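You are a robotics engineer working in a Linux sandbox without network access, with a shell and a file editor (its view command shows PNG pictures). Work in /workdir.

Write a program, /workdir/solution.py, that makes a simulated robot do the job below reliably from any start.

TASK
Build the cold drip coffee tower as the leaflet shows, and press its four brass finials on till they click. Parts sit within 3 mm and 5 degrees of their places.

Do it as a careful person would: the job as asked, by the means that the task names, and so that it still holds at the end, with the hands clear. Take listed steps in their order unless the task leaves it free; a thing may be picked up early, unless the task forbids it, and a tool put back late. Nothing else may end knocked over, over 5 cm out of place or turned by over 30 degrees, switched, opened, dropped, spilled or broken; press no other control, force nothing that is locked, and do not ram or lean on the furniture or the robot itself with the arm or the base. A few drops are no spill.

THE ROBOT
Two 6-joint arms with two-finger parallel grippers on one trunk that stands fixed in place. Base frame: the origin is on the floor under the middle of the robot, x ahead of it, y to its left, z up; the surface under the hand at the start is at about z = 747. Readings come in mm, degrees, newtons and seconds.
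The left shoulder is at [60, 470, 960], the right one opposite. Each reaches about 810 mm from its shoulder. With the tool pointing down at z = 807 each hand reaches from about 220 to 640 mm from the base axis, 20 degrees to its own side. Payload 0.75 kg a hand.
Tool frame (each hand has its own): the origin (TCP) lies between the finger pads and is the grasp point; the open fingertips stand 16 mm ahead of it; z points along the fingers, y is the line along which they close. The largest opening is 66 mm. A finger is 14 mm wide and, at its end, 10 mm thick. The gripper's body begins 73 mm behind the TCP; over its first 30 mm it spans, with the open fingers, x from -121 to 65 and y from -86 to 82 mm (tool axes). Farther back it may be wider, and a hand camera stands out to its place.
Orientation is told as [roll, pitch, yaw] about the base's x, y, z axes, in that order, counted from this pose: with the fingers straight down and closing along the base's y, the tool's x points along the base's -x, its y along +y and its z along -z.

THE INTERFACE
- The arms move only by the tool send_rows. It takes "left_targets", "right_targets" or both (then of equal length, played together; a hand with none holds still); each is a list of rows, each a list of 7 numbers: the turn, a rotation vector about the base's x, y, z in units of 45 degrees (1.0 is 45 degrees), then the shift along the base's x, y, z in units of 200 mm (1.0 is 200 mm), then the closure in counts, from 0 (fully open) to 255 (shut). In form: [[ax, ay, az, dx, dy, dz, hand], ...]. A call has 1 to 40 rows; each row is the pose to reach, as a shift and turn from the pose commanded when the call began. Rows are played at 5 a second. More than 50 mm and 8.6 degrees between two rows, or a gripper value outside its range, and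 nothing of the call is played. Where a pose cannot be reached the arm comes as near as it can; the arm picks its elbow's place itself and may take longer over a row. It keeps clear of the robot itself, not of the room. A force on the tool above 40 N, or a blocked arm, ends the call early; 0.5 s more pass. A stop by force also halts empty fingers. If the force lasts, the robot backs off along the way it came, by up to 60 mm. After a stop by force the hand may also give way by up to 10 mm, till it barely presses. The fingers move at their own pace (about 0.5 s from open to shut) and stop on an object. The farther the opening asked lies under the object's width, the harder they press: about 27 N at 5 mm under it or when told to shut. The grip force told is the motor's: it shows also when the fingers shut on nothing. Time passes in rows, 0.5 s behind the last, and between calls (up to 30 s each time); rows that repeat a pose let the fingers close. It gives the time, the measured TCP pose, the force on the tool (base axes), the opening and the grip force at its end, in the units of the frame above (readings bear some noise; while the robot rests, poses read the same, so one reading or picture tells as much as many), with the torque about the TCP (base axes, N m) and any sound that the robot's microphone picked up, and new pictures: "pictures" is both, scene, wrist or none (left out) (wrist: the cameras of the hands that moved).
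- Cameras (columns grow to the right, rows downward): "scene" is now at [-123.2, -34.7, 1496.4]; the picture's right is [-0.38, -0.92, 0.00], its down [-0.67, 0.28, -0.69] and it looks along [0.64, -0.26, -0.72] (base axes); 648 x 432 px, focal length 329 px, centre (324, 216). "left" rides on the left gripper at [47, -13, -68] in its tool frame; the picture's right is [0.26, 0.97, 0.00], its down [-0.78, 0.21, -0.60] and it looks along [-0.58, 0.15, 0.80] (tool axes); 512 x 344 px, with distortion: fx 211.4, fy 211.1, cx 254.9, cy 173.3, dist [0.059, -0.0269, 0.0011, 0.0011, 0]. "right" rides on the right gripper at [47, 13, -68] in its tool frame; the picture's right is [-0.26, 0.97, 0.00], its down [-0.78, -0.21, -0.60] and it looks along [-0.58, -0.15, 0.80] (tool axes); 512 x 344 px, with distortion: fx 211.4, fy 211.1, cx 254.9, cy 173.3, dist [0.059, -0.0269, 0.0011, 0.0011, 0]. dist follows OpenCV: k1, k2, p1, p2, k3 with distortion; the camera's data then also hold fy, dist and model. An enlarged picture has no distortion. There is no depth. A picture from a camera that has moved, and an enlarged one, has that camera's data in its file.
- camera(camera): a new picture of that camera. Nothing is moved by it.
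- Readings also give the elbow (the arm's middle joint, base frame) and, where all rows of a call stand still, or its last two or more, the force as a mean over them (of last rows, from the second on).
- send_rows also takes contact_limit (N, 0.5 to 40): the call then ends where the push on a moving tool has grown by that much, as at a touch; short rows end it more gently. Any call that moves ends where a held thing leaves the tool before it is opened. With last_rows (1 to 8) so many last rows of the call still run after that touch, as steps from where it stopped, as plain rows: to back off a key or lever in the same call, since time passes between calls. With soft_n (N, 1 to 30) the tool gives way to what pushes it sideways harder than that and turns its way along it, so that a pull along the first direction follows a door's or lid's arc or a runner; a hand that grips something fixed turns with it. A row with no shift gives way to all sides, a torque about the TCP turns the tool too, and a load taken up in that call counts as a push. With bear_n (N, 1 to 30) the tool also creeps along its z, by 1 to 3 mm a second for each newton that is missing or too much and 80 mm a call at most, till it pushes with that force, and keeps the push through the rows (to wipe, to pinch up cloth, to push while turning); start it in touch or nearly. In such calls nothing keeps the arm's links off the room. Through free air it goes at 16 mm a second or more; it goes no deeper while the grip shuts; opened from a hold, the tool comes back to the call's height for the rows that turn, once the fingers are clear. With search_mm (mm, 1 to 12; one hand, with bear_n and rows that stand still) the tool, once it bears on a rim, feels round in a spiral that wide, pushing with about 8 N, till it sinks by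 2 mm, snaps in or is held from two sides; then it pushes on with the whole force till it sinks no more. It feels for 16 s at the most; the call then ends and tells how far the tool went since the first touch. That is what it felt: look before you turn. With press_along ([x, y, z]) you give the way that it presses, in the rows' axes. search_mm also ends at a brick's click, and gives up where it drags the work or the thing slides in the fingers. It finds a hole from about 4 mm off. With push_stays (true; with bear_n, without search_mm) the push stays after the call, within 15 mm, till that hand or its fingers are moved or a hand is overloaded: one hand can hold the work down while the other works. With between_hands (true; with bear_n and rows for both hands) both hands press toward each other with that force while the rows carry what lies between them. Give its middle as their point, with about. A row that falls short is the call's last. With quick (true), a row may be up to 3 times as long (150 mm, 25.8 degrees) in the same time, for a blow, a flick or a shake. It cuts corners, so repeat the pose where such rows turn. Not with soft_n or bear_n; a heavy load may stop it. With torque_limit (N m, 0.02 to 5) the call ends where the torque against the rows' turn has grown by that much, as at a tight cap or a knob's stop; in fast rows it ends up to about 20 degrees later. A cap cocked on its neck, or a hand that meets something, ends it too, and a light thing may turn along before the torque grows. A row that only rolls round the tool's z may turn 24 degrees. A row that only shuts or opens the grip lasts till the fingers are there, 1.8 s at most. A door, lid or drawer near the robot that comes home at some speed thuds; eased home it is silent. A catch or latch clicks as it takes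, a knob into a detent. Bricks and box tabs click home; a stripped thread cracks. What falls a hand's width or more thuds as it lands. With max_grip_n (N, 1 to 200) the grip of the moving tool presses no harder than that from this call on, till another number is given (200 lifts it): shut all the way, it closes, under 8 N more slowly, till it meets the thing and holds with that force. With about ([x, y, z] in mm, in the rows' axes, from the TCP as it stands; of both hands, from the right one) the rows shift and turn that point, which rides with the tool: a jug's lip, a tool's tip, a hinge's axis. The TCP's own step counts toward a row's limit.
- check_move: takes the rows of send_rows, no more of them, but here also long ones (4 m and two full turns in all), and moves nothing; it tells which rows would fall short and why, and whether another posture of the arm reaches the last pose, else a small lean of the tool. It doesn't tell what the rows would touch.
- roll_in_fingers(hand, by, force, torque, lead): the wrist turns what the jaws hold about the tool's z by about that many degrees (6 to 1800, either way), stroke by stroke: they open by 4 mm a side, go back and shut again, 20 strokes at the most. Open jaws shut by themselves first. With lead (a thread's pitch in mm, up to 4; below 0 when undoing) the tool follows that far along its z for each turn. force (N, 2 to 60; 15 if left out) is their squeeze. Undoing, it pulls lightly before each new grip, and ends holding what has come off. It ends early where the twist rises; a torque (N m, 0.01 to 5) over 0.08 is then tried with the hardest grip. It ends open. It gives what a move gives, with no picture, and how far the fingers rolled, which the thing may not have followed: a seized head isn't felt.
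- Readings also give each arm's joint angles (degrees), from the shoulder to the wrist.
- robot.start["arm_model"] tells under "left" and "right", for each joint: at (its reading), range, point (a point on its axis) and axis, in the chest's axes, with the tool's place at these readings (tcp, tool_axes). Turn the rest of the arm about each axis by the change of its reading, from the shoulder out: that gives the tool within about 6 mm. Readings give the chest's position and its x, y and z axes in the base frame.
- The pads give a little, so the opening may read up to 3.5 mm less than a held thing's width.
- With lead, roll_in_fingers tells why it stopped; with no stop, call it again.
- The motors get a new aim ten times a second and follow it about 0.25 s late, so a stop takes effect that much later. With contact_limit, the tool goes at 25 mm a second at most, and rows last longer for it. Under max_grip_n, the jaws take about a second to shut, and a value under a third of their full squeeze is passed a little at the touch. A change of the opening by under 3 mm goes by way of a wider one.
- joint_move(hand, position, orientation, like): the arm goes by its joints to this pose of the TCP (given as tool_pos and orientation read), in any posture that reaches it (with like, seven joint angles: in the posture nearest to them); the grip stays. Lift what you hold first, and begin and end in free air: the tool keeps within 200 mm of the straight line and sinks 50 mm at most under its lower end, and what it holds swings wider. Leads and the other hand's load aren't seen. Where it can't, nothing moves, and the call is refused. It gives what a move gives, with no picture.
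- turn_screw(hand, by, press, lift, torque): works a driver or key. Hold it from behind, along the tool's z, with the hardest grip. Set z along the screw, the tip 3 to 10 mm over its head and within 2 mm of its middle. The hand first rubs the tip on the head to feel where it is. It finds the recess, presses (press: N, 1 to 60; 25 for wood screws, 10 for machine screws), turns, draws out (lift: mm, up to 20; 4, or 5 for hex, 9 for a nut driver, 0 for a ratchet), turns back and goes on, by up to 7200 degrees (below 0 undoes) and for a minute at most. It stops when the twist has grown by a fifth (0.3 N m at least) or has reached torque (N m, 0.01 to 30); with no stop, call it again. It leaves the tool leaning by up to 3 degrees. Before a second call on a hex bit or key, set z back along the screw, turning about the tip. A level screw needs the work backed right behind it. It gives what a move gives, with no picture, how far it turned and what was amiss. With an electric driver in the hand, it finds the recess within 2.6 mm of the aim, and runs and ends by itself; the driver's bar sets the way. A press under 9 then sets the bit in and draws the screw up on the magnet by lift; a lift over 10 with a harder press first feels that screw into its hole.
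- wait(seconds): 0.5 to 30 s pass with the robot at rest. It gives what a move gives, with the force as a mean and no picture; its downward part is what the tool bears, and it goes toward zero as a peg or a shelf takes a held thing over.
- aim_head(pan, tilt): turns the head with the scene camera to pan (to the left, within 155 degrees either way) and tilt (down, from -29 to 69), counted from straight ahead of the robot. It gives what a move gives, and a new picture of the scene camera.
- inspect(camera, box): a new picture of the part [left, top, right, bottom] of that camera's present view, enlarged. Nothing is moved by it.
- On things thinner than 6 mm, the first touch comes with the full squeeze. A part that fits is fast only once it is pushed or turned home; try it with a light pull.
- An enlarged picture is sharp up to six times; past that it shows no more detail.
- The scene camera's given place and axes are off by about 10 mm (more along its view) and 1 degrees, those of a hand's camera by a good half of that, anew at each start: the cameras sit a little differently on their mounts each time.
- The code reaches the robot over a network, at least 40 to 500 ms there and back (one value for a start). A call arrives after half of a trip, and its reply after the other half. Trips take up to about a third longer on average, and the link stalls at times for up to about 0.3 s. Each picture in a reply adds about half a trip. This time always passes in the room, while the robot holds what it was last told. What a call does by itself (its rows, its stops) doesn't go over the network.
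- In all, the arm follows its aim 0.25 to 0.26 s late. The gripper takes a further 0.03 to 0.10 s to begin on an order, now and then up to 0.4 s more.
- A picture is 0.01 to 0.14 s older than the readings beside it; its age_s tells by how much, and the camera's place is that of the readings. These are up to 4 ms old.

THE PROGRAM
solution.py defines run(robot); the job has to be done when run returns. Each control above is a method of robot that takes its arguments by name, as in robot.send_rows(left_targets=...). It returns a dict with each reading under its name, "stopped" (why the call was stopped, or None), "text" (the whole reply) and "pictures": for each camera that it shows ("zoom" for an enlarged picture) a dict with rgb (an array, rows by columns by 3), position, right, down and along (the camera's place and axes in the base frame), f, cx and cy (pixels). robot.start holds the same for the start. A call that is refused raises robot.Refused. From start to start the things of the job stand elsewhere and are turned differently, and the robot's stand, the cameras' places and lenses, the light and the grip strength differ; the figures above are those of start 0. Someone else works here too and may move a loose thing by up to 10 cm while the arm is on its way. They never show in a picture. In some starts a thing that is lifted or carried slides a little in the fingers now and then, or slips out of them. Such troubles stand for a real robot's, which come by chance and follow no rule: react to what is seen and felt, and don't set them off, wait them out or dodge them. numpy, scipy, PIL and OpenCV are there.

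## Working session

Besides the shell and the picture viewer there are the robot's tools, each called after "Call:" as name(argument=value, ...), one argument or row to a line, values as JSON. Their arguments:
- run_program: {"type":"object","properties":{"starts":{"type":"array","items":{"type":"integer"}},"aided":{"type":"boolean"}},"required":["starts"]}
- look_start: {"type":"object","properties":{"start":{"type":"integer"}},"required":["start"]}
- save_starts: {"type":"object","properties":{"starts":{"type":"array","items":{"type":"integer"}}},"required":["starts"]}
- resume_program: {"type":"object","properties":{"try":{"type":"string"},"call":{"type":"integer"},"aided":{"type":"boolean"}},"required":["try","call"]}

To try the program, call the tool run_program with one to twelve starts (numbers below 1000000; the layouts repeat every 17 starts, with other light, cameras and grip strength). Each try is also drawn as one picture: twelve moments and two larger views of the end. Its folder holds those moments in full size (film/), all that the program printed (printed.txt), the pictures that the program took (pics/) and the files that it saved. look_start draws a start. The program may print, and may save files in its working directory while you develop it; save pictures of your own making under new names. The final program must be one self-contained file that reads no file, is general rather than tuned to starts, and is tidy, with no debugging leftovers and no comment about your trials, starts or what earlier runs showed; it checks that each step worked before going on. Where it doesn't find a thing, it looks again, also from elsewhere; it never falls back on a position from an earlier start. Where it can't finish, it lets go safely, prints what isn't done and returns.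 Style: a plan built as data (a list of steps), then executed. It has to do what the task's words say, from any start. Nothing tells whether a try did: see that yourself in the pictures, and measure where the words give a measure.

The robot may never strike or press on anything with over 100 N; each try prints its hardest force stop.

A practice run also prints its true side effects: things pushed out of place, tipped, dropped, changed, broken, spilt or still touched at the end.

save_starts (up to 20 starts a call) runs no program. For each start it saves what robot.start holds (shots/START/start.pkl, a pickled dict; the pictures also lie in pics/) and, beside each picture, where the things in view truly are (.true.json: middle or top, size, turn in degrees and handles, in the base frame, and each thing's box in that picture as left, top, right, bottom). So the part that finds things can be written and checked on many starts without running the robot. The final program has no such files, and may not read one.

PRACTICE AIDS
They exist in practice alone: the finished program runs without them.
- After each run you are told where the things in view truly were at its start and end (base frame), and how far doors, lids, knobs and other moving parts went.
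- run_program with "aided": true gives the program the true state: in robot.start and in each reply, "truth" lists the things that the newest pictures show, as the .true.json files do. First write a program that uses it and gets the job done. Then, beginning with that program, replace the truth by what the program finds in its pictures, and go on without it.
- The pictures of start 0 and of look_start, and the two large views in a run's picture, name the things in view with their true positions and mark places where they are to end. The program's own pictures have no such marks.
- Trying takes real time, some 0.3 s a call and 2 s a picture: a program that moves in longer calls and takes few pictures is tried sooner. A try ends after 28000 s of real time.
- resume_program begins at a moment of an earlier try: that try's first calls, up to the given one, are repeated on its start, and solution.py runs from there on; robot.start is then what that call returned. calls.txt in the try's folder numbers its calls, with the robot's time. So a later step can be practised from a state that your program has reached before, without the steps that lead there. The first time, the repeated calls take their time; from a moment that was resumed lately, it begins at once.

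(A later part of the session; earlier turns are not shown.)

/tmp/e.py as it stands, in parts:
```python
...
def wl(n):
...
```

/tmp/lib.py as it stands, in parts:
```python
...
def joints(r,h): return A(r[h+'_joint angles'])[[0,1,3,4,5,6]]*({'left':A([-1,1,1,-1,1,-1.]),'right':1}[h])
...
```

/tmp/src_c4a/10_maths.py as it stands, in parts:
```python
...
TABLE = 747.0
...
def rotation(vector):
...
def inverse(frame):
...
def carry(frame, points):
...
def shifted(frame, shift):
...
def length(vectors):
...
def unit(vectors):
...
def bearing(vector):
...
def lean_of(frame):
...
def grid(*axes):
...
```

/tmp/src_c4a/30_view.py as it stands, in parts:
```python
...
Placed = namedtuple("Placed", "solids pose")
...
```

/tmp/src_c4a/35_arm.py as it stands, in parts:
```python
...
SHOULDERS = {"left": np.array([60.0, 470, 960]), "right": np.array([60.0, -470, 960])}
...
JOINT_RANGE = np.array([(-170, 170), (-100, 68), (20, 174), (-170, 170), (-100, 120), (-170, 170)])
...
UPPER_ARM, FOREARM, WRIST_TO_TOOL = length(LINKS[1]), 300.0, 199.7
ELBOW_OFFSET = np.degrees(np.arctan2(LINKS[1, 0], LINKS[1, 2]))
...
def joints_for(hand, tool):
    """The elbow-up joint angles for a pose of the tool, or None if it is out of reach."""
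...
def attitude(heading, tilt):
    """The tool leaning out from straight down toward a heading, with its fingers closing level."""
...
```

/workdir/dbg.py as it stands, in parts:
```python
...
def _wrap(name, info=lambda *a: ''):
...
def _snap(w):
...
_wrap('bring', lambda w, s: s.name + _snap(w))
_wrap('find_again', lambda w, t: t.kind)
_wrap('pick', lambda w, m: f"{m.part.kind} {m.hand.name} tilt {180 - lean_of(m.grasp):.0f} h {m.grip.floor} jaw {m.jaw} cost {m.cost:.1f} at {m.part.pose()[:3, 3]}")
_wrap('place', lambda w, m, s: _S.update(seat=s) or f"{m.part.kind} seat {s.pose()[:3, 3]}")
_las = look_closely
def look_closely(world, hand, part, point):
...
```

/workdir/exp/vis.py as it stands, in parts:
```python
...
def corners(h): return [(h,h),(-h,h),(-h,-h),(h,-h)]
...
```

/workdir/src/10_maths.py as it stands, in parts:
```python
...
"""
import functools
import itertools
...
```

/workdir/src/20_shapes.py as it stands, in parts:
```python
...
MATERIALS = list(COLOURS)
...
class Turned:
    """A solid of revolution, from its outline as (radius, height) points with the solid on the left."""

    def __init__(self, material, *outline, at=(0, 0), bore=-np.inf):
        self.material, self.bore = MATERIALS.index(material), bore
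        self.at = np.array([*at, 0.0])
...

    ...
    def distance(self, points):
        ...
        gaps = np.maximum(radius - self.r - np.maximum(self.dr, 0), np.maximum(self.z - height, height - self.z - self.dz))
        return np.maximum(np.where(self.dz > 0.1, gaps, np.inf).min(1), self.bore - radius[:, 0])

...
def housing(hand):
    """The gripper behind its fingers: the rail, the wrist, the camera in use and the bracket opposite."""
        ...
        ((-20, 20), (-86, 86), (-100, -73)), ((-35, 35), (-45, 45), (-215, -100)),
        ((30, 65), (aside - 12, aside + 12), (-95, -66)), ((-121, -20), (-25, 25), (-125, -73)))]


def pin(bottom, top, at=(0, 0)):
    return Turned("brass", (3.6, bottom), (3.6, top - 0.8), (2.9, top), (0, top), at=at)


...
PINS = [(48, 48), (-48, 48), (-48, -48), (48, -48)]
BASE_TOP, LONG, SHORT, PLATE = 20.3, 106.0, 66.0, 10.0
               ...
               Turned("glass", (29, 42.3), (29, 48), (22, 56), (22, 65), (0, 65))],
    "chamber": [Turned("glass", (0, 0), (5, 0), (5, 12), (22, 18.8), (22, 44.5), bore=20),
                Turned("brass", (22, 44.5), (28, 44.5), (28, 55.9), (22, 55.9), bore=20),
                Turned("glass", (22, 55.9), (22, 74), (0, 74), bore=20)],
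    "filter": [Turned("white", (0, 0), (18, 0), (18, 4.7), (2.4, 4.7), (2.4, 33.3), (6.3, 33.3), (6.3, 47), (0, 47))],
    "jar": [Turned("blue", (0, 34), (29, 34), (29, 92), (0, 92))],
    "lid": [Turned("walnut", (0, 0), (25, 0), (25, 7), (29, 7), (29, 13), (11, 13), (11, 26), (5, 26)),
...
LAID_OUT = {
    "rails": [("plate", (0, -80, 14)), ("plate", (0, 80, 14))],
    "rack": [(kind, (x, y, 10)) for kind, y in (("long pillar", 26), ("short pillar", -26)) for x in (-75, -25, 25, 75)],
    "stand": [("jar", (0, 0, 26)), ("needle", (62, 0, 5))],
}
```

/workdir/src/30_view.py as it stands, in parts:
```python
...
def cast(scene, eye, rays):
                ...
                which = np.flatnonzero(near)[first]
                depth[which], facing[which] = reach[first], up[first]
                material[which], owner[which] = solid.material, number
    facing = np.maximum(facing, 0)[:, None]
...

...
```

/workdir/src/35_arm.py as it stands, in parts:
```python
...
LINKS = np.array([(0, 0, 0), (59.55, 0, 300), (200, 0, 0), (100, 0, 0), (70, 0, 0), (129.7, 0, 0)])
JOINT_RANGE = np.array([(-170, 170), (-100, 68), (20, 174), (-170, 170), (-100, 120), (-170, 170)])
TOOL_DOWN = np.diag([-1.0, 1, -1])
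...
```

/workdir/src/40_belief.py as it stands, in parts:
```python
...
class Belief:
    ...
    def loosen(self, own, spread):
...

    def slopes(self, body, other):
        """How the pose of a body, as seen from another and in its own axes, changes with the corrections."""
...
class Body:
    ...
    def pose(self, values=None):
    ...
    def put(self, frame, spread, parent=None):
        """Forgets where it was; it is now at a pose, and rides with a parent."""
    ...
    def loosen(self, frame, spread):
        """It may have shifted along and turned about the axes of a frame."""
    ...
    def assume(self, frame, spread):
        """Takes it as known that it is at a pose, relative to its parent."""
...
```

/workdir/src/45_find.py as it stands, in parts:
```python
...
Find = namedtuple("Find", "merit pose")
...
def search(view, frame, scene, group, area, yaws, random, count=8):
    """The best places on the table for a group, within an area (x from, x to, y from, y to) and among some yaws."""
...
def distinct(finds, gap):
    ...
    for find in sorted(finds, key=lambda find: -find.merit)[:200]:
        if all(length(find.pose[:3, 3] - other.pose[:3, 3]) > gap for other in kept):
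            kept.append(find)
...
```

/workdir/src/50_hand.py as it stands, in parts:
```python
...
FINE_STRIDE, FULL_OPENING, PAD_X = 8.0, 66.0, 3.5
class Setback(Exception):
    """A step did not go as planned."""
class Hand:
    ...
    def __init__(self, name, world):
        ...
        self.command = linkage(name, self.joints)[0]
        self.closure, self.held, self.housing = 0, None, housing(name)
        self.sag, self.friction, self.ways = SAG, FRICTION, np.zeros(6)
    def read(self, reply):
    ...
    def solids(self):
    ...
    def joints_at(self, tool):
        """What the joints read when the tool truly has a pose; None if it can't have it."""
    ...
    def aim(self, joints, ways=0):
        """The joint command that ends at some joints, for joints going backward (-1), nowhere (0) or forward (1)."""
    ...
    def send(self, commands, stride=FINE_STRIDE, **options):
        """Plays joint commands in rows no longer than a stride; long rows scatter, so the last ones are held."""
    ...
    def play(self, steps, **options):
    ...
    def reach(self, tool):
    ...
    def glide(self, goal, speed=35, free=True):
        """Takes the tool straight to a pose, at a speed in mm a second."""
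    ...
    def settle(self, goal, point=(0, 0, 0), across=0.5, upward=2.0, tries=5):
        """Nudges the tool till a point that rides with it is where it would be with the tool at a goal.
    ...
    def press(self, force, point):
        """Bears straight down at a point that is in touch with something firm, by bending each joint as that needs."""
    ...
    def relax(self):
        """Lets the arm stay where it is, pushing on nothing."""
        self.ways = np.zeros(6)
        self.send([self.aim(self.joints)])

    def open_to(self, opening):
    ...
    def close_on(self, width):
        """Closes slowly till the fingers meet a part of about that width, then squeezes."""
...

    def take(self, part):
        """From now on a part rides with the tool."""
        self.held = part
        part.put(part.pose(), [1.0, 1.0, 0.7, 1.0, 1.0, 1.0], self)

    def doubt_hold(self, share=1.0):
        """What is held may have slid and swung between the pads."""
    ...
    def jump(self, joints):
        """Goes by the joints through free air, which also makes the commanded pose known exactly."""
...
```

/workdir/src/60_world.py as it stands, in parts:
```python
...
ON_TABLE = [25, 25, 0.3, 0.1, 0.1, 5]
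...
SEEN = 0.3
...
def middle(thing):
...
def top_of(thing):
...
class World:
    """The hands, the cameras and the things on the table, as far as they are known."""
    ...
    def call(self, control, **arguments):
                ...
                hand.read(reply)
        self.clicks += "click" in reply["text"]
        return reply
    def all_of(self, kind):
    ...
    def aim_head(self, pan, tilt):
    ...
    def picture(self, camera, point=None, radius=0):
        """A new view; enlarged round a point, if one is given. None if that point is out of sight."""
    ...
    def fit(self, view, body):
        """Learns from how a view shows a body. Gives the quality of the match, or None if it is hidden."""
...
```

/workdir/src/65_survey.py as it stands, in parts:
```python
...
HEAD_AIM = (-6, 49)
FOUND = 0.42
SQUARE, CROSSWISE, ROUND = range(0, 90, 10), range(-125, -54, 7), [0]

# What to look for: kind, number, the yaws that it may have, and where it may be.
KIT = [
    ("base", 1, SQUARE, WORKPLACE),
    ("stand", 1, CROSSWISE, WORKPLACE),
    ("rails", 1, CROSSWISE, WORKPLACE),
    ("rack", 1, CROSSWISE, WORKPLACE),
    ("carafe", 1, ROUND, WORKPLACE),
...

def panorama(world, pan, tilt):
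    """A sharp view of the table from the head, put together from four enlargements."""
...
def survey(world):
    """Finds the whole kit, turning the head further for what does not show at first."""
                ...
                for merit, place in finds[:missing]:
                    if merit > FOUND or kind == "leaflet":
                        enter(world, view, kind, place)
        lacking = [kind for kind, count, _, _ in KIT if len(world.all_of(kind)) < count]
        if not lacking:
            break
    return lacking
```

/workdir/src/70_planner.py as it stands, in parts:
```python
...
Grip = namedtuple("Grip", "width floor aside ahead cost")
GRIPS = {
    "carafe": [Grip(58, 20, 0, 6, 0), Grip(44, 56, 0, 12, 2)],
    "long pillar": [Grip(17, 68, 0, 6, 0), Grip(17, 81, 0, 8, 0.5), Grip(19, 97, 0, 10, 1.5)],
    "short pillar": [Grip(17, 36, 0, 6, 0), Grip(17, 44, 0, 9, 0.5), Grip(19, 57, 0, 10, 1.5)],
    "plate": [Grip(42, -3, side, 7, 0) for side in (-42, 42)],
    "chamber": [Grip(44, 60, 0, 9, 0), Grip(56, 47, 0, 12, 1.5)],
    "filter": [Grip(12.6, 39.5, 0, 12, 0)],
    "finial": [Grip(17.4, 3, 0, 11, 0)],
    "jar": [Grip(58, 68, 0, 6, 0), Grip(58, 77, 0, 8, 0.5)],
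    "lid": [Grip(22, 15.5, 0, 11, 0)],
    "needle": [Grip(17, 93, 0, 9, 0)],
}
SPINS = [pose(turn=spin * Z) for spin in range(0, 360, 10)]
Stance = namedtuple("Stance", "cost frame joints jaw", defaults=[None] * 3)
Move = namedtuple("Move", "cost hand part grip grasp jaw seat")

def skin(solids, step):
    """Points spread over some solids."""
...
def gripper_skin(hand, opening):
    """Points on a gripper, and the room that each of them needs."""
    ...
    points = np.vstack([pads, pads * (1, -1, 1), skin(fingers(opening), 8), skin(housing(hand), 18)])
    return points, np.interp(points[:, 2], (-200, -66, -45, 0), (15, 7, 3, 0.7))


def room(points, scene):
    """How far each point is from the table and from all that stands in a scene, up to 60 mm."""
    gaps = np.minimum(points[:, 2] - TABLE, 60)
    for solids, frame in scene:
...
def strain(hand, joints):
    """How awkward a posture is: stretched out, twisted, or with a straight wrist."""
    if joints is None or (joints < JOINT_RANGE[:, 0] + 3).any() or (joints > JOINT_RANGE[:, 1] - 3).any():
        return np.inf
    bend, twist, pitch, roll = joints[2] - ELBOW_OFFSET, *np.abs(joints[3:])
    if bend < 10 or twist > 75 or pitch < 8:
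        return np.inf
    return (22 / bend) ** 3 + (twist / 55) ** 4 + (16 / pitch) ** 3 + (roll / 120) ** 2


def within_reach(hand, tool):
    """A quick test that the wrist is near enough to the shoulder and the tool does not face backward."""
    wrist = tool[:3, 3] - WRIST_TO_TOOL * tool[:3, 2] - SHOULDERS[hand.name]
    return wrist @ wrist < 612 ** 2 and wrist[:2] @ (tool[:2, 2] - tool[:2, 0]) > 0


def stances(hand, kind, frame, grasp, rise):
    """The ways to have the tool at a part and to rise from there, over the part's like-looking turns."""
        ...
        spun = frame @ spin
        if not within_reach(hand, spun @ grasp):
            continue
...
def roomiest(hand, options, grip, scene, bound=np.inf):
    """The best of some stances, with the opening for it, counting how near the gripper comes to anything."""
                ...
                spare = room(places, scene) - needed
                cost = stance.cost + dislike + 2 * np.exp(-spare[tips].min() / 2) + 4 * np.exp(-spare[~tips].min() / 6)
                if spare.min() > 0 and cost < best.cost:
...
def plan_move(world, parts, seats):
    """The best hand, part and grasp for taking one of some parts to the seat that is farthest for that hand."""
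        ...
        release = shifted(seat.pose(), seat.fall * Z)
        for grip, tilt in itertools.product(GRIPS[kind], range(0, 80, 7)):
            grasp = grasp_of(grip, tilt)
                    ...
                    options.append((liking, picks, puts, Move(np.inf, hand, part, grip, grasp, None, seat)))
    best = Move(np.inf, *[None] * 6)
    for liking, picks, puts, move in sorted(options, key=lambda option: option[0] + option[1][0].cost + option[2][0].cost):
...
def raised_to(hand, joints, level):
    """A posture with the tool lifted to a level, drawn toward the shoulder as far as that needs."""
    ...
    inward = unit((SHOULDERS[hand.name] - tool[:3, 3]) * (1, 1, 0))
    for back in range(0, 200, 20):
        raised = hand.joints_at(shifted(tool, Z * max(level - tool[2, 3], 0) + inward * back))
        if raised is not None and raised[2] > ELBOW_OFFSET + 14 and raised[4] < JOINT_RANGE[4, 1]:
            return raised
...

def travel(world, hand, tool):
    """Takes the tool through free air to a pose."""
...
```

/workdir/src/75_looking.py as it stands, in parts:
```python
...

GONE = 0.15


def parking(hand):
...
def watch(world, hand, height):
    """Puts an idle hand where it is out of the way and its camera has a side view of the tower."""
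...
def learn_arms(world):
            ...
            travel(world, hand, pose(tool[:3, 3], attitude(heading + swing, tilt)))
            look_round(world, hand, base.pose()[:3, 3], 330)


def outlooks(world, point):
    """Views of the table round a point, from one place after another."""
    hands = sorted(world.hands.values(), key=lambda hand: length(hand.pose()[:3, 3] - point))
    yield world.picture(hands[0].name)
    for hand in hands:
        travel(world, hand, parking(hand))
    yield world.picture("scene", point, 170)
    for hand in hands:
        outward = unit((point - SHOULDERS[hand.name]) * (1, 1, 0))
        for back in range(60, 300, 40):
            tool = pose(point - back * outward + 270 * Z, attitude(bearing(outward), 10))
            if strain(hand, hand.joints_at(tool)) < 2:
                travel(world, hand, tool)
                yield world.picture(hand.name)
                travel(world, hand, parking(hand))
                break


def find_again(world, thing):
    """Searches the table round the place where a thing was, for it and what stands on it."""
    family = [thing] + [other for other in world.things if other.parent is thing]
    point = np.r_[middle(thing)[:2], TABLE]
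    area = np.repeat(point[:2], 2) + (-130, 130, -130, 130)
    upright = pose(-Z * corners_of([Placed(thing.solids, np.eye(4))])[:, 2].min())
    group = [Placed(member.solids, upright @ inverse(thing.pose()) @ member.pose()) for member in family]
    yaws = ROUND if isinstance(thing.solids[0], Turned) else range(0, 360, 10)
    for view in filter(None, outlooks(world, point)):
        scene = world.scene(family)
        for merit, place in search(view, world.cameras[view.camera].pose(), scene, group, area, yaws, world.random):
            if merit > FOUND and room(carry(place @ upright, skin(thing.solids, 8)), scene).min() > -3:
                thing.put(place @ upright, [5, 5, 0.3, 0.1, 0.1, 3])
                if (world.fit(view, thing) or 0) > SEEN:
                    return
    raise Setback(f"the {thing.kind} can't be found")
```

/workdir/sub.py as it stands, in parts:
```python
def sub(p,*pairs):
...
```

```bash
cd /workdir; cat > /tmp/ed.py <<'E'
exec(open('/workdir/sub.py').read())
sub('src/20_shapes.py','(22, 74), (0, 74), bore=20)]','(22, 74))]','(22, 44.5), bore=20),','(22, 44.5)),','(22, 55.9), bore=20),','(22, 55.9)),',
', at=(0, 0), bore=-np.inf):\n        self.material, self.bore = MATERIALS.index(material), bore',', at=(0, 0)):\n        self.material = MATERIALS.index(material)',
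'return np.maximum(np.where(self.dz > 0.1, gaps, np.inf).min(1), self.bore - radius[:, 0])','return np.where(self.dz > 0.1, gaps, np.inf).min(1)',
'(aside - 12, aside + 12), (-95, -66))','(aside - 12, aside + 12), (-95, -73))',
'"jar": [Turned("blue", (0, 34), (29, 34),','"jar": [Turned("blue", (0, 0), (5, 0), (5, 12), (22, 19), (22, 34), (29, 34),')
sub('src/30_view.py','''                depth[which], facing[which] = reach[first], up[first]
''','''                depth[which] = reach[first]
                facing[which] = up[first] * frame[2, 2] + 0.7 * np.sqrt(abs(1 - up[first] ** 2)) * length(frame[2, :2])
''')
sub('src/35_arm.py','(-170, 170), (-100, 68), (20, 174), (-170, 170), (-100, 120), (-170, 170)','(-167, 167), (-97, 69.5), (21, 171), (-75, 75), (-97, 118), (-170, 170)')
sub('src/40_belief.py','''    def slopes(self, body, other):''','''    def freeze(self, own):
        """Takes some corrections as exactly known."""
        self.covariance -= self.covariance[:, own] @ np.linalg.solve(self.covariance[np.ix_(own, own)], self.covariance[own])

    def slopes(self, body, other):''')
sub('src/45_find.py','''        if all(length(find.pose[:3, 3] - other.pose[:3, 3]) > gap for other in kept):''',
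'''        if all(length(find.pose[:3, 3] - other.pose[:3, 3]) > gap or find.pose[0, :2] @ other.pose[0, :2] < 0
               for other in kept):''')
sub('src/50_hand.py','''        self.ways = np.zeros(6)
        self.send([self.aim(self.joints)])
''','''        self.ways = 0.4 * np.sign(self.ways)
        self.send([self.aim(self.joints, self.ways)])
''','''        self.held = part
''','''        self.held, self.grip = part, grip
''','def take(self, part):','def take(self, part, grip):','self.closure, self.held, self.housing = 0, None, housing(name)','self.closure, self.held, self.grip, self.housing = 0, None, None, housing(name)')
sub('src/60_world.py','''self.clicks += "click" in reply["text"]''','''self.clicks += "click" in reply["text"] or "snap" in reply["text"]''')
sub('src/65_survey.py','FOUND = 0.42\n','','''# What to look for: kind, number, the yaws that it may have, and where it may be.
''','''# What to look for: kind, number, the yaws that it may have, and where it may be.
''','''def panorama(''','''def merit_needed(kind):
    """Finials have look-alikes among other brass ware, and the leaflet only matters as an obstacle."""
    return {"finial": 0.62, "leaflet": 0}.get(kind, 0.42)


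def panorama(''','if merit > FOUND or kind == "leaflet":','if merit > merit_needed(kind):',
'''        lacking = [kind for kind, count, _, _ in KIT if len(world.all_of(kind)) < count]
        if not lacking:
            break
    return lacking
''','''        if all(len(world.all_of(kind)) == count for kind, count, _, _ in KIT):
            break
    if (pan, tilt) != HEAD_AIM:
        world.aim_head(*HEAD_AIM)
''')
s=open('/workdir/src/70_planner.py').read()
a=s.index('GRIPS = {'); b=s.index('SPINS =')
s=s[:a]+'''GRIPS = {
    "carafe": [Grip(58, 20, 0, 6, 0), Grip(58, 30, 0, 8, 1), Grip(44, 56, 0, 12, 3)],
    "long pillar": [Grip(17, 68, 0, 6, 0), Grip(17, 81, 0, 8, 0.5), Grip(19, 97, 0, 11, 1.5), Grip(17, 60, 0, 12, 3)],
    "short pillar": [Grip(17, 36, 0, 6, 0), Grip(17, 44, 0, 9, 0.5), Grip(19, 57, 0, 11, 1.5), Grip(17, 36, 0, 12, 3)],
    "plate": [Grip(42, floor, side, 7, cost) for side in (-42, 42) for floor, cost in ((-3, 0), (2, 2))],
    "chamber": [Grip(44, 60, 0, 9, 0), Grip(56, 46, 0, 11, 1.5)],
    "filter": [Grip(12.6, 39.5, 0, 12, 0)],
    "finial": [Grip(17.4, 3, 0, 11, 0), Grip(17.4, 5, 0, 13, 3)],
    "jar": [Grip(58, 68, 0, 6, 0), Grip(58, 77, 0, 8, 0.5)],
    "lid": [Grip(22, 15.5, 0, 11, 0)],
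    "needle": [Grip(17, 93, 0, 9, 0), Grip(17, 95, 0, 12, 3)],
}
TILTS = [0, 10, 20, 28, 35, 41, 46, 50, 54, 58, 62, 67, 73, 79]
'''+s[b:]
open('/workdir/src/70_planner.py','w').write(s)
sub('src/70_planner.py','(15, 7, 3, 0.7))','(15, 4, 3, 0.7))','4 * np.exp(-spare[~tips].min() / 6)','6 * np.exp(-spare[~tips].min() / 6)',
'(joints < JOINT_RANGE[:, 0] + 3).any() or (joints > JOINT_RANGE[:, 1] - 3).any()','(joints < JOINT_RANGE[:, 0]).any() or (joints > JOINT_RANGE[:, 1]).any()',
'''    bend, twist, pitch, roll = joints[2] - ELBOW_OFFSET, *np.abs(joints[3:])
    if bend < 10 or twist > 75 or pitch < 8:
        return np.inf
    return (22 / bend) ** 3 + (twist / 55) ** 4 + (16 / pitch) ** 3 + (roll / 120) ** 2
''','''    bend, twist, pitch, roll = joints[2] - ELBOW_OFFSET, *np.abs(joints[3:])
    if pitch < 7:
        return np.inf
    return (24 / bend) ** 3 + (twist / 55) ** 4 + (16 / pitch) ** 3 + (roll / 120) ** 2 + np.exp((joints[1] - 67) / 2)
''','''def within_reach(hand, tool):
    """A quick test that the wrist is near enough to the shoulder and the tool does not face backward."""
    wrist = tool[:3, 3] - WRIST_TO_TOOL * tool[:3, 2] - SHOULDERS[hand.name]
    return wrist @ wrist < 612 ** 2 and wrist[:2] @ (tool[:2, 2] - tool[:2, 0]) > 0
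''','''def within_reach(hand, tool, upright):
    """A quick test that the wrist is near enough to the shoulder; at upright parts the tool never faces backward."""
    wrist = tool[:3, 3] - WRIST_TO_TOOL * tool[:3, 2] - SHOULDERS[hand.name]
    facing = wrist[:2] @ (tool[:2, 2] - tool[:2, 0]) if upright else -tool[2, 2] - 0.5
    return wrist @ wrist < 612 ** 2 and facing > 0
''','within_reach(hand, spun @ grasp)','within_reach(hand, spun @ grasp, frame[2, 2] > 0.9)','range(0, 80, 7)','TILTS',
'def room(points, scene):','def room(points, scene, floor=TABLE):','points[:, 2] - TABLE, 60)','points[:, 2] - floor, 60)',
'for back in range(0, 200, 20):','for back in range(0, 200, 10):','raised[2] > ELBOW_OFFSET + 14','raised[2] > JOINT_RANGE[2, 0] + 2',
'''def travel(world, hand, tool):''','''def rise(hand, by, free=True):
    """Takes the tool up, straight if it can."""
    hand.glide(hand.pose(joints=raised_to(hand, hand.joints, hand.pose()[2, 3] + by)), 40, free)


def travel(world, hand, tool):''')
s=open('/workdir/src/75_looking.py').read()
s=s[:s.index('def outlooks(')].replace('GONE = 0.15\n','''# How far from upright a part leans when it has fallen over.
FALLEN = {"carafe": [90], "long pillar": [89.5], "short pillar": [89], "chamber": [78, 90], "filter": [105.5],
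          "finial": [90], "jar": [90], "needle": [86.5]}
STANDING, LYING = [5, 5, 0.3, 0.1, 0.1, 3], [4, 4, 4, 4, 4, 0]
''').replace('''            look_round(world, hand, base.pose()[:3, 3], 330)
''','''            look_round(world, hand, base.pose()[:3, 3], 330)
    world.belief.freeze(world.hands["right"].own[[0, 6, 7]])
''')+'''def outlooks(world, point):
    """Views of the table from one place after another, each with the area in it that is worth searching."""
    def around(reach):
        return np.clip(np.repeat(point[:2], 2) + reach * np.array([-1, 1, -1, 1]), (220, 260, -800, -760), (780, 820, 760, 800))

    hands = sorted(world.hands.values(), key=lambda hand: length(hand.pose()[:3, 3] - point))
    yield world.picture(hands[0].name), around(125)
    for hand in hands:
        travel(world, hand, parking(hand))
    yield world.picture("scene", point, 150), around(150)
    yield panorama(world, *HEAD_AIM), around(350)
    for hand in hands:
        outward = unit((point - SHOULDERS[hand.name]) * (1, 1, 0))
        tools = [pose(point - back * outward + 290 * Z, attitude(bearing(outward), 10)) for back in range(40, 300, 40)]
        for tool in [tool for tool in tools if strain(hand, hand.joints_at(tool)) < 2][:1]:
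            travel(world, hand, tool)
            yield world.picture(hand.name), around(220)
            travel(world, hand, parking(hand))


def rests(thing):
    """The poses in which a thing may stand or lie, with its middle over the origin of the table."""
    levels = {0} | {at[2] for parts in LAID_OUT.values() for kind, at in parts if kind == thing.kind}
    poses = [pose(level * Z) for level in levels]
    for lean in FALLEN.get(thing.kind, []):
        points = carry(pose(turn=lean * Y), skin(thing.solids, 3))
        poses.append(pose((-(points[:, 0].min() + points[:, 0].max()) / 2, 0, -points[:, 2].min()), lean * Y))
    return poses


def find_again(world, thing):
    """Searches the table for a thing that was moved or has fallen, and for what stands on it."""
    family = [thing] + [other for other in world.things if other.parent is thing]
    for view, area in outlooks(world, np.r_[middle(thing)[:2], TABLE]):
        scene, finds = world.scene(family), []
        for rest in rests(thing) if view else ():
            group = [Placed(member.solids, rest @ inverse(thing.pose()) @ member.pose()) for member in family]
            yaws = ROUND if isinstance(thing.solids[0], Turned) and lean_of(rest) < 1 else range(0, 360, 12)
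            finds += [Find(merit, place @ rest) for merit, place in
                      search(view, world.cameras[view.camera].pose(), scene, group, area, yaws, world.random)]
        finds = [find for find in finds if room(carry(find.pose, skin(thing.solids, 8)), scene).min() > -5]
        merit, place = max(finds, key=lambda find: find.merit, default=(0, None))
        if merit > merit_needed(thing.kind):
            thing.put(place, STANDING if lean_of(place) < 1 else LYING)
            if (world.fit(view, thing) or 0) > SEEN:
                return
    raise Setback(f"the {thing.kind} can't be found")


def find_missing(world):
    while world.missing:
        find_again(world, world.missing[0])
        world.missing.pop(0)


'''
open('/workdir/src/75_looking.py','w').write(s)
E
python3 /tmp/ed.py
cat > src/80_steps.py <<'E'
# ---------------------------------------------------------------- picking and placing

# A place for a part: what it then rides with, a function that tells its pose, how far the part slides in, how far
# above its rest it is let go because the fingers can't follow, and whether it must click.
Seat = namedtuple("Seat", "carrier pose entry fall clicks", defaults=[0, False])
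NUDGED = np.array([1.0, 1.0, 0, 0, 0, 0.5])
SHAKEN = [0.3, 0.3, 0.05, 0.12, 0.12, 0.2]
RELEASED = np.array([2.0, 2.0, 2.0, 2.0, 2.0, 1.5])
SEATED = [0.8, 0.8, 0.3, 0.5, 0.5, 0.8]
SECOND_GUESSES = [(0, 0, 0), (0, 0, 0), (1.5, 0, 0), (-1.5, 0, 0), (0, 1.5, 0), (0, -1.5, 0)]
TOL = 2.5


def seat_at(frame, entry=0, carrier=None):
    local = inverse(carrier.pose()) @ frame if carrier else frame
    return Seat(carrier, lambda: carrier.pose() @ local if carrier else local, entry)


def misplacement(part, seat):
    """How far a part is from its seat: aside, above, and by how many degrees."""
    gap = inverse(seat.pose()) @ part.pose()
    yaw = abs((bearing(gap[:, 0]) + 45) % 90 - 45) if part.kind == "plate" else 0
    return length((part.pose() - seat.pose())[:2, 3]), (part.pose() - seat.pose())[2, 3], max(lean_of(gap), yaw)


def miss(world, thing):
    world.missing.append(thing)
    raise Setback(f"the {thing.kind} is not where it was")


def unsettle(world, holder):
    """A holder and what stands on it may have shifted within their play."""
    if holder:
        holder.loosen(holder.pose(), NUDGED * (0.3 if holder.kind == "base" else 1))
        for thing in world.things:
            if thing.parent is holder:
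                thing.loosen(thing.pose(), SHAKEN)


def pick(world, move):
    """Comes down over a part under the eye of the hand's camera, grips it and lifts it."""
    hand, part, holder = move.hand, move.part, move.part.parent

    def goal(above=0.0):
        return shifted(part.pose() @ move.grasp, above * Z)

    def confirm(qualities):
        if qualities.get(part, 0) < SEEN:
            part.loosen(part.pose(), [3, 3, 0.3, 1, 1, 1])
            if world.look(hand.name, [part]).get(part, 0) < SEEN:
                miss(world, holder if qualities.get(holder, 1) < SEEN / 2 else part)

    hand.open_to(move.jaw)
    clear = top_of(part) - goal()[2, 3] + 20
    travel(world, hand, hand.pose(joints=raised_to(hand, hand.reach(goal(clear)), goal(clear + 25)[2, 3])))
    confirm(look_round(world, hand, middle(part)))
    hand.settle(goal(clear), across=1.0, upward=4)
    confirm(world.look(hand.name, [hand, part]))
    hand.settle(goal(clear), across=1.0, upward=4)
    hand.glide(goal(4))
    world.look(hand.name, [hand, part])
    hand.settle(goal(), across=0.8, upward=0.8, tries=4)
    hand.relax()
    hand.close_on(move.grip.width)
    if abs(hand.opening - move.grip.width + 1.5) > 5:
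        hand.open_to(move.jaw)
        part.loosen(part.pose(), 2 * NUDGED)
        raise Setback(f"the fingers missed the right place on the {part.kind}")
    hand.take(part, move.grip)
    rise(hand, 60, False)
    unsettle(world, holder)
    hand.doubt_hold(0.5)
    world.look(hand.name, [part])


def press_home(world, hand, clicks):
    """Presses a held part down ever harder, till there is a click."""
    for force in (1, 3, 5, 7, 9, 11):
        if world.clicks == clicks and hand.force[2] < 30:
            hand.press(force, hand.held.pose()[:3, 3])
    return world.clicks > clicks


def insert(world, hand, seat, spin):
    """Lines a held part up over its seat and lowers it; where it lands on a rim, it is lifted and tried again."""
    part, clicks = hand.held, world.clicks

    def goal(above, aside=(0, 0, 0)):
        return shifted(seat.pose() @ spin, above * Z + aside) @ inverse(part.pose()) @ hand.pose()

    def foot():
        return carry(inverse(hand.pose()), part.pose()[:3, 3])

    def height():
        return misplacement(part, seat)[1] - seat.fall

    def look(doubt):
        hand.doubt_hold(doubt)
        return look_closely(world, hand, part, seat.pose()[:3, 3])

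    travel(world, hand, goal(seat.entry + 20))
    qualities = look(1.5)
    if qualities.get(part, 0) < SEEN and look(4).get(part, 0) < SEEN:
        raise Setback(f"the {part.kind} can't be seen in the fingers")
    if seat.carrier and max([1.5 * SEEN] * (len(qualities) < 2) + [qualities[thing] for thing in qualities if seat.carrier in (thing, thing.parent)], default=1) < SEEN:
        miss(world, seat.carrier)
    for aside in SECOND_GUESSES:
        hand.settle(goal(seat.entry + 8), foot(), 1.0, 3.0)
        look(0.2)
        hand.settle(goal(seat.entry + 3.5, aside), foot(), 0.5, 2.0)
        hand.glide(goal(seat.fall or -3, aside), 15 + seat.entry / 4, False)
        for _ in range(2):
            if height() > 1 and world.clicks == clicks:
                hand.glide(goal(seat.fall or -8), 25, False)
        if seat.clicks and height() < seat.entry - 3 and press_home(world, hand, clicks):
            return
        unsettle(world, seat.carrier)
        look(0.7)
        if height() < TOL and not seat.clicks:
            return
        hand.relax()
        rise(hand, seat.entry - seat.fall + 12 - height(), False)
    raise Setback(f"the {part.kind} won't go in")


def place(world, hand, seat):
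    """Sets a held part into a seat, lets go, and checks how it sits."""
    part, release = hand.held, shifted(seat.pose(), seat.fall * Z)
    options = stances(hand, part.kind, release, inverse(part.pose()) @ hand.pose(), seat.entry - seat.fall + 20)
    if not options:
        raise Setback(f"the {part.kind} lies badly in the fingers")
    stance = roomiest(hand, options, hand.grip, world.scene([*world.hands.values(), part]) + [Placed(part.solids, seat.pose())])
    if stance.frame is None:
        stance = options[0]._replace(jaw=min(hand.grip.width + 6, FULL_OPENING))
    spin = inverse(release) @ stance.frame
    insert(world, hand, seat, spin)
    hand.relax()
    hand.open_to(stance.jaw)
    hand.held = None
    part.put(seat.pose() @ spin, RELEASED, seat.carrier)
    rise(hand, top_of(part) - hand.pose()[2, 3] + 40)
    unsettle(world, seat.carrier)
    if look_closely(world, hand, part, middle(part)).get(part, 0) < SEEN:
        watch(world, hand, top_of(part))
        part.loosen(part.pose(), 2 * RELEASED)
        if look_closely(world, hand, part, middle(part)).get(part, 0) < SEEN:
            miss(world, part)
    aside, above, lean = misplacement(part, seat)
    if seat.carrier and not seat.clicks and (aside > 3 or above > TOL or lean > 4):
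        raise Setback(f"the {part.kind} does not sit right")
    if seat.carrier:
        part.assume(seat.pose() @ spin, SEATED)


def recover(world):
    """After a setback: lets things come to rest, notes what has slipped out, and gives the hands room."""
    world.call("wait", seconds=2)
    for hand in world.hands.values():
        if hand.held and hand.opening < 3:
            hand.held.put(hand.held.pose(), ON_TABLE)
            world.missing.append(hand.held)
            hand.held = None
        points = carry(hand.pose(), gripper_skin(hand.name, round(hand.opening))[0])
        if room(points, world.scene([*world.hands.values(), hand.held, *world.missing])).min() < 20:
            rise(hand, 45, False)


def transfer(world, move):
    """Picks a part up and sets it into its seat; if that fails twice, it goes back where it was."""
    hand, part = move.hand, move.part
    home = seat_at(part.pose(), move.seat.entry if part.parent else 0, part.parent)
    watch(world, world.other(hand), move.seat.pose()[2, 3] + move.seat.entry)
    pick(world, move)
    for seat in (move.seat, move.seat, home):
        try:
            find_missing(world)
            place(world, hand, seat)
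            return seat is move.seat
        except Setback as setback:
            if not hand.held or hand.opening < 3 or seat is home:
                raise
            print(f"Trying again: {setback}.")
            recover(world)


def move_closer(world, part):
    """Stands a part on a free and handy spot of the table, for a better grasp from there."""
    tower = world.built["base"][0].pose()[:3, 3]
    spots = grid(range(300, 480, 20), tower[1] + np.arange(-320, 321, 20), [TABLE])
    free = room(spots + 8 * Z, world.scene([*world.hands.values(), part]), 0) - length(part.solids[0].corners[0, :2]) / 2
    way = length(spots - part.pose()[:3, 3])
    costs = way / 10 - free + 100 * (length(spots - tower) < 170) + 100 * (way < 60)
    for spot in [spot for spot in np.argsort(costs) if free[spot] > 25][:24:3]:
        move = plan_move(world, [part], [seat_at(pose(spots[spot]))])
        if move:
            transfer(world, move)
            return
    raise Setback(f"no way was found to grasp the {part.kind}")


E
cat > src/90_plan.py <<'E'
# ---------------------------------------------------------------- the plan

# A step of the leaflet: its part, the earlier step whose parts carry it, the points on each of those where it rests,
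# and how far below such a point the part's own foot lies; the rest is as for a seat. A plate lies across all supports.
Step = namedtuple("Step", "name part on points sink entry fall clicks", defaults=[0, False])
PLAN = [
    Step("carafe", "carafe", "base", [(0, 0, BASE_TOP)], sink=0, entry=4),
    Step("long pillars", "long pillar", "base", [(*at, BASE_TOP) for at in PINS], sink=0, entry=15.2),
    Step("lower plate", "plate", "long pillars", [(0, 0, LONG)], sink=0, entry=25.5),
    Step("coffee chamber", "chamber", "lower plate", [(0, 0, PLATE)], sink=44.5, entry=44.5),
    Step("filter", "filter", "coffee chamber", [(0, 0, 22.3)], sink=0, entry=51.7, fall=15),
    Step("short pillars", "short pillar", "long pillars", [(0, 0, LONG + PLATE)], sink=0, entry=15.5),
    Step("upper plate", "plate", "short pillars", [(0, 0, SHORT)], sink=0, entry=18.5),
    Step("finials", "finial", "short pillars", [(0, 0, SHORT + PLATE)], sink=0, entry=8.5, clicks=True),
    Step("water jar", "jar", "upper plate", [(0, 0, PLATE)], sink=34, entry=34),
    Step("lid", "lid", "water jar", [(0, 0, 92)], sink=7, entry=7),
    Step("needle", "needle", "lid", [(0, 0, 26)], sink=94.5, entry=94.5),
]
SPARE_TRIES = 5


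def seat_across(base, supports, point, step):
    def locate():
        points = np.array([carry(support.pose(), point) for support in supports])
        spokes = (points - points.mean(0)) @ base.pose()[:3, :3] @ (1, 1j, 0)
        yaw = np.angle(-(spokes ** 4).sum(), deg=True) / 4 if len(points) > 1 else 0
        return pose(points.mean(0) - step.sink * Z, base.pose()[:3, :3] @ rotation(yaw * Z))

    return Seat(base, locate, step.entry, step.fall, step.clicks)


def free_seats(world, step):
    supports, done = world.built[step.on], world.built.setdefault(step.name, [])
    groups = [supports] if step.part == "plate" else [[support] for support in supports]
    seats = [seat_across(world.built["base"][0], group, point, step) for group in groups for point in step.points]
    return [seat for seat in seats if all(misplacement(part, seat)[0] > 20 for part in done)]


def loose_parts(world, step):
    return [part for part in world.all_of(step.part) if not any(part in done for done in world.built.values())]


def shut_in(world):
    """Rehearses the plan in thought, and tells which parts on the table it would find no grasp for."""
    trial, blocked = copy.deepcopy(world, {id(world.robot): None}), []
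    for step in PLAN:
        for _ in range(min(len(free_seats(trial, step)), len(loose_parts(trial, step)))):
            parts, seats = loose_parts(trial, step), free_seats(trial, step)
            move = plan_move(trial, parts, seats) if step.part in ("chamber", "filter", "finial", "lid") else Move(0, None, parts[0], seat=seats[0])
            part, seat = (move.part, move.seat) if move else (parts[0], seats[0])
            if not move:
                blocked.append(world.things[trial.things.index(part)])
            part.put(seat.pose(), SEATED, seat.carrier)
            trial.built[step.name].append(part)
    return blocked


def bring(world, step):
    """Takes one more part of a step to its seat, by way of a better spot if need be."""
    parts, seats = loose_parts(world, step), free_seats(world, step)
    if not parts:
        survey(world)
        raise Setback(f"a {step.part} was not found")
    for part, seat in itertools.product(parts, seats):
        if length(part.pose()[:3, 3] - seat.pose()[:3, 3]) < 30:
            parts, seats = [part], [seat]
    moves = (plan_move(world, parts, choice) for choice in [seats] + [[seat] for seat in seats[:-1]])
    move = next(filter(None, moves), None)
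    if move is None:
        move_closer(world, parts[0])
    elif transfer(world, move):
        world.built[step.name].append(move.part)


def persist(world, tries, done, action):
    """Repeats an action till something is done, recovering from setbacks."""
    for _ in range(tries):
        if not done():
            try:
                find_missing(world)
                action()
            except Setback as setback:
                print(f"Trying again: {setback}.")
                recover(world)
                if any(hand.held for hand in world.hands.values()):
                    raise
    return done()


def prepare(robot):
    world = World(robot)
    for hand in world.hands.values():
        hand.glide(shifted(hand.pose(), Z * max(10, 1010 - hand.pose()[2, 3])), 150, False)
        hand.jump(joints_for(hand.name, parking(hand)))
    survey(world)
    learn_arms(world)
    world.built["base"] = world.all_of("base")
    for part in shut_in(world):
        start = part.pose()[:3, 3]
        persist(world, 3, lambda: not world.missing and length(part.pose()[:3, 3] - start) > 110, lambda: move_closer(world, part))
    return world


def run(robot):
    cv2.setNumThreads(1)
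    world = prepare(robot)
    for step in PLAN:
        if not persist(world, len(free_seats(world, step)) + SPARE_TRIES, lambda: not free_seats(world, step), lambda: bring(world, step)):
            print("Not done:", step.name)
            break
    for hand in world.hands.values():
        travel(world, hand, parking(hand))
E
python3 - <<'E'
exec(open('/workdir/sub.py').read())
sub('src/10_maths.py','import functools','import copy\nimport functools')
sub('src/70_planner.py','"cost hand part grip grasp jaw seat")','"cost hand part grip grasp jaw seat", defaults=[None] * 6)','Move(np.inf, *[None] * 6)','Move(np.inf)')
sub('dbg.py',"lambda w, m, s: _S.update(seat=s) or f\"{m.part.kind} seat","lambda w, h, s: _S.update(seat=s) or f\"{h.held.kind} seat","_wrap('find_again', lambda w, t: t.kind)","_wrap('find_again', lambda w, t: t.kind + _snap(w))\n_wrap('move_closer', lambda w, t: t.kind + _snap(w))")
E
./build.sh; (python3 /tmp/e.py 17 19 20 22 > /tmp/o1 2>&1 &  python3 /tmp/e.py 23 24 25 26 > /tmp/o2 2>&1; wait); cat /tmp/o1 /tmp/o2
```

```text
1781 solution.py
17 59 [410. -98.] car:r0/4 lon:r20/2 lon:r20/2 lon:r20/2 lon:r20/2 pla:r20/2 cha:r20/2 fil:r10/1 sho:r20/2 sho:r10/2 sho:r10/2 sho:r20/2 pla:l35/4 fin:r41/4 fin:l50/6 fin:l46/4 fin:l20/3 jar:r10/2 lid:r10/3 nee:r20/1
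19 29 [434. -55.] car:r0/4 lon:r28/2 lon:r28/2 lon:r35/3 lon:r46/4 pla:l20/2 cha:l46/5 fil:r10/1 sho:r28/2 sho:r28/2 sho:r28/2 sho:r35/2 pla:l28/3 fin:l46/4 fin:l41/3 fin:l28/3 fin:l20/2 jar:r20/2 lid:r20/4 nee:r35/2
20 24 [436. -33.] car:r0/4 lon:r41/3 lon:r46/4 lon:r54/6 lon:r62/7 pla:l20/2 cha:r20/2 fil:l28/2 sho:r35/2 sho:r35/2 sho:r41/2 sho:r46/4 pla:l20/2 fin:r28/3 fin:l46/4 fin:l28/3 fin:l10/2 jar:r20/2 lid:r20/4 nee:r35/2
22 34 [419.  67.] car:r41/5 lon:r41/3 lon:r35/2 lon:r35/2 lon:r41/3 pla:l10/1 cha:r28/2 fil:r46/3 sho:r46/4 sho:r35/2 sho:r28/2 sho:r28/2 pla:l10/1 fin:l20/2 fin:l28/3 fin:l10/2 fin:l0/2 jar:r35/4 lid:l28/3 nee:r58/2
23 31 [469.  82.] car:r46/5 lon:r54/5 lon:r41/2 lon:r35/2 lon:r35/2 pla:l0/1 cha:l41/3 fil:r50/3 sho:r58/7 sho:r41/3 sho:r35/3 sho:r28/2 pla:l10/1 fin:l41/3 fin:l20/2 fin:l20/2 fin:l0/2 jar:r46/5 lid:r50/4 nee:r62/3
24 42 [444.  -4.] car:r20/4 lon:r35/2 lon:r28/2 lon:r28/2 lon:r28/2 pla:l10/1 cha:r20/2 fil:r41/3 sho:r35/3 sho:r28/2 sho:r20/3 sho:r0/3 pla:l20/2 fin:l41/3 fin:l28/3 fin:l20/2 fin:l54/12 jar:r28/3 lid:l58/15 nee:r41/3
25 finials
     left [623.  -8.] [382.  88.] 3 -S -S -S -S -S -S -S -S xS -S xS -S
     left [623.  -8.] [382.  88.] 5 -S -S -S -S -S -S -S xS xS -S xS -S
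     right [623.  -8.] [382.  88.] 3 -- -- -- -- -S -S -S xS xS -S xS -S
     right [623.  -8.] [382.  88.] 5 -- -- -- -- -S -S -S xS xS -S xS xS
25 39 [440.  52.] car:r20/4 lon:r41/3 lon:r28/2 lon:r28/2 lon:r20/2 pla:l0/1 cha:r35/2 fil:r28/2 sho:r46/4 sho:r28/3 sho:r28/3 sho:r20/3 pla:l10/1 fin:l41/3 fin:l20/3 fin:l10/2 fin:NONE jar:r35/4 lid:r46/4 nee:r58/3
26 45 [443.  25.] car:r20/4 lon:r35/3 lon:r28/2 lon:r28/2 lon:r28/2 pla:l10/1 cha:r41/7 fil:r20/2 sho:r41/3 sho:r28/2 sho:r20/3 sho:r10/2 pla:l10/1 fin:l41/3 fin:l20/2 fin:l20/3 fin:l10/2 jar:r35/3 lid:r35/4 nee:r58/2
```

```bash
cd /workdir; python3 - <<'E'
exec(open('/workdir/sub.py').read())
sub('src/90_plan.py','            if not move:\n','            if not move or move.cost > 10:\n')
E
cat > /tmp/t3.py <<'E'
import sys; A_=sys.argv[1]; sys.argv=sys.argv[:1]
exec(open('/tmp/e.py').read())
def transfer(w,m): print('  relay',m.part.kind,m.part.pose()[:2,3],'->',m.seat.pose()[:2,3],m.hand.name,round(180-lean_of(m.grasp)),round(m.cost,1)); m.part.put(m.seat.pose(),STANDING)
if A_=='a':
  for n in (24,25):
    w=wl(n); t0=time.time()
    for p in shut_in(w): move_closer(w,p)
    print(n,time.time()-t0,[p.kind for p in shut_in(w)])
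else:
  w=wl(17)
  for k,step in (('carafe',0),('long pillar',1)):
    p=w.all_of(k)[0]; t0=time.time(); o=[]
    for yaw in range(0,360,30):
        p.put(pose((305,-611,TABLE),yaw*Z)@rests(p)[-1],LYING); m=plan_move(w,[p],free_seats(w,PLAN[step]))
        o.append(m and f'{180-lean_of(m.grasp):.0f}/{m.grip.floor}/{m.cost:.0f}')
    print(k,o,time.time()-t0); p.put(pose((305,-911,TABLE)),LYING)
E
(python3 /tmp/t3.py a > /tmp/o1 2>&1 &  python3 /tmp/t3.py b > /tmp/o2 2>&1; wait); cat /tmp/o1 /tmp/o2
```

```text
  relay finial [669.18  49.32] -> [460.   316.23] left 54 12.9
  relay lid [605.95  18.33] -> [ 340.   -143.77] left 41 4.3
24 8.809946060180664 []
  relay finial [622.96  -7.82] -> [320.   -87.98] right 46 11.7
25 9.548208713531494 []
carafe ['54/30/5', '62/20/5', '62/20/5', '62/20/5', '67/30/7', '54/30/7', '67/30/7', '62/20/5', '54/30/5', '54/30/5', '54/30/5', '54/30/5'] 25.324381351470947
long pillar ['73/97/5', '73/97/5', '79/97/6', '73/97/6', '79/97/7', None, '79/97/7', '73/97/6', '73/97/6', '73/97/5', '73/97/5', '73/97/5'] 44.15496516227722
```

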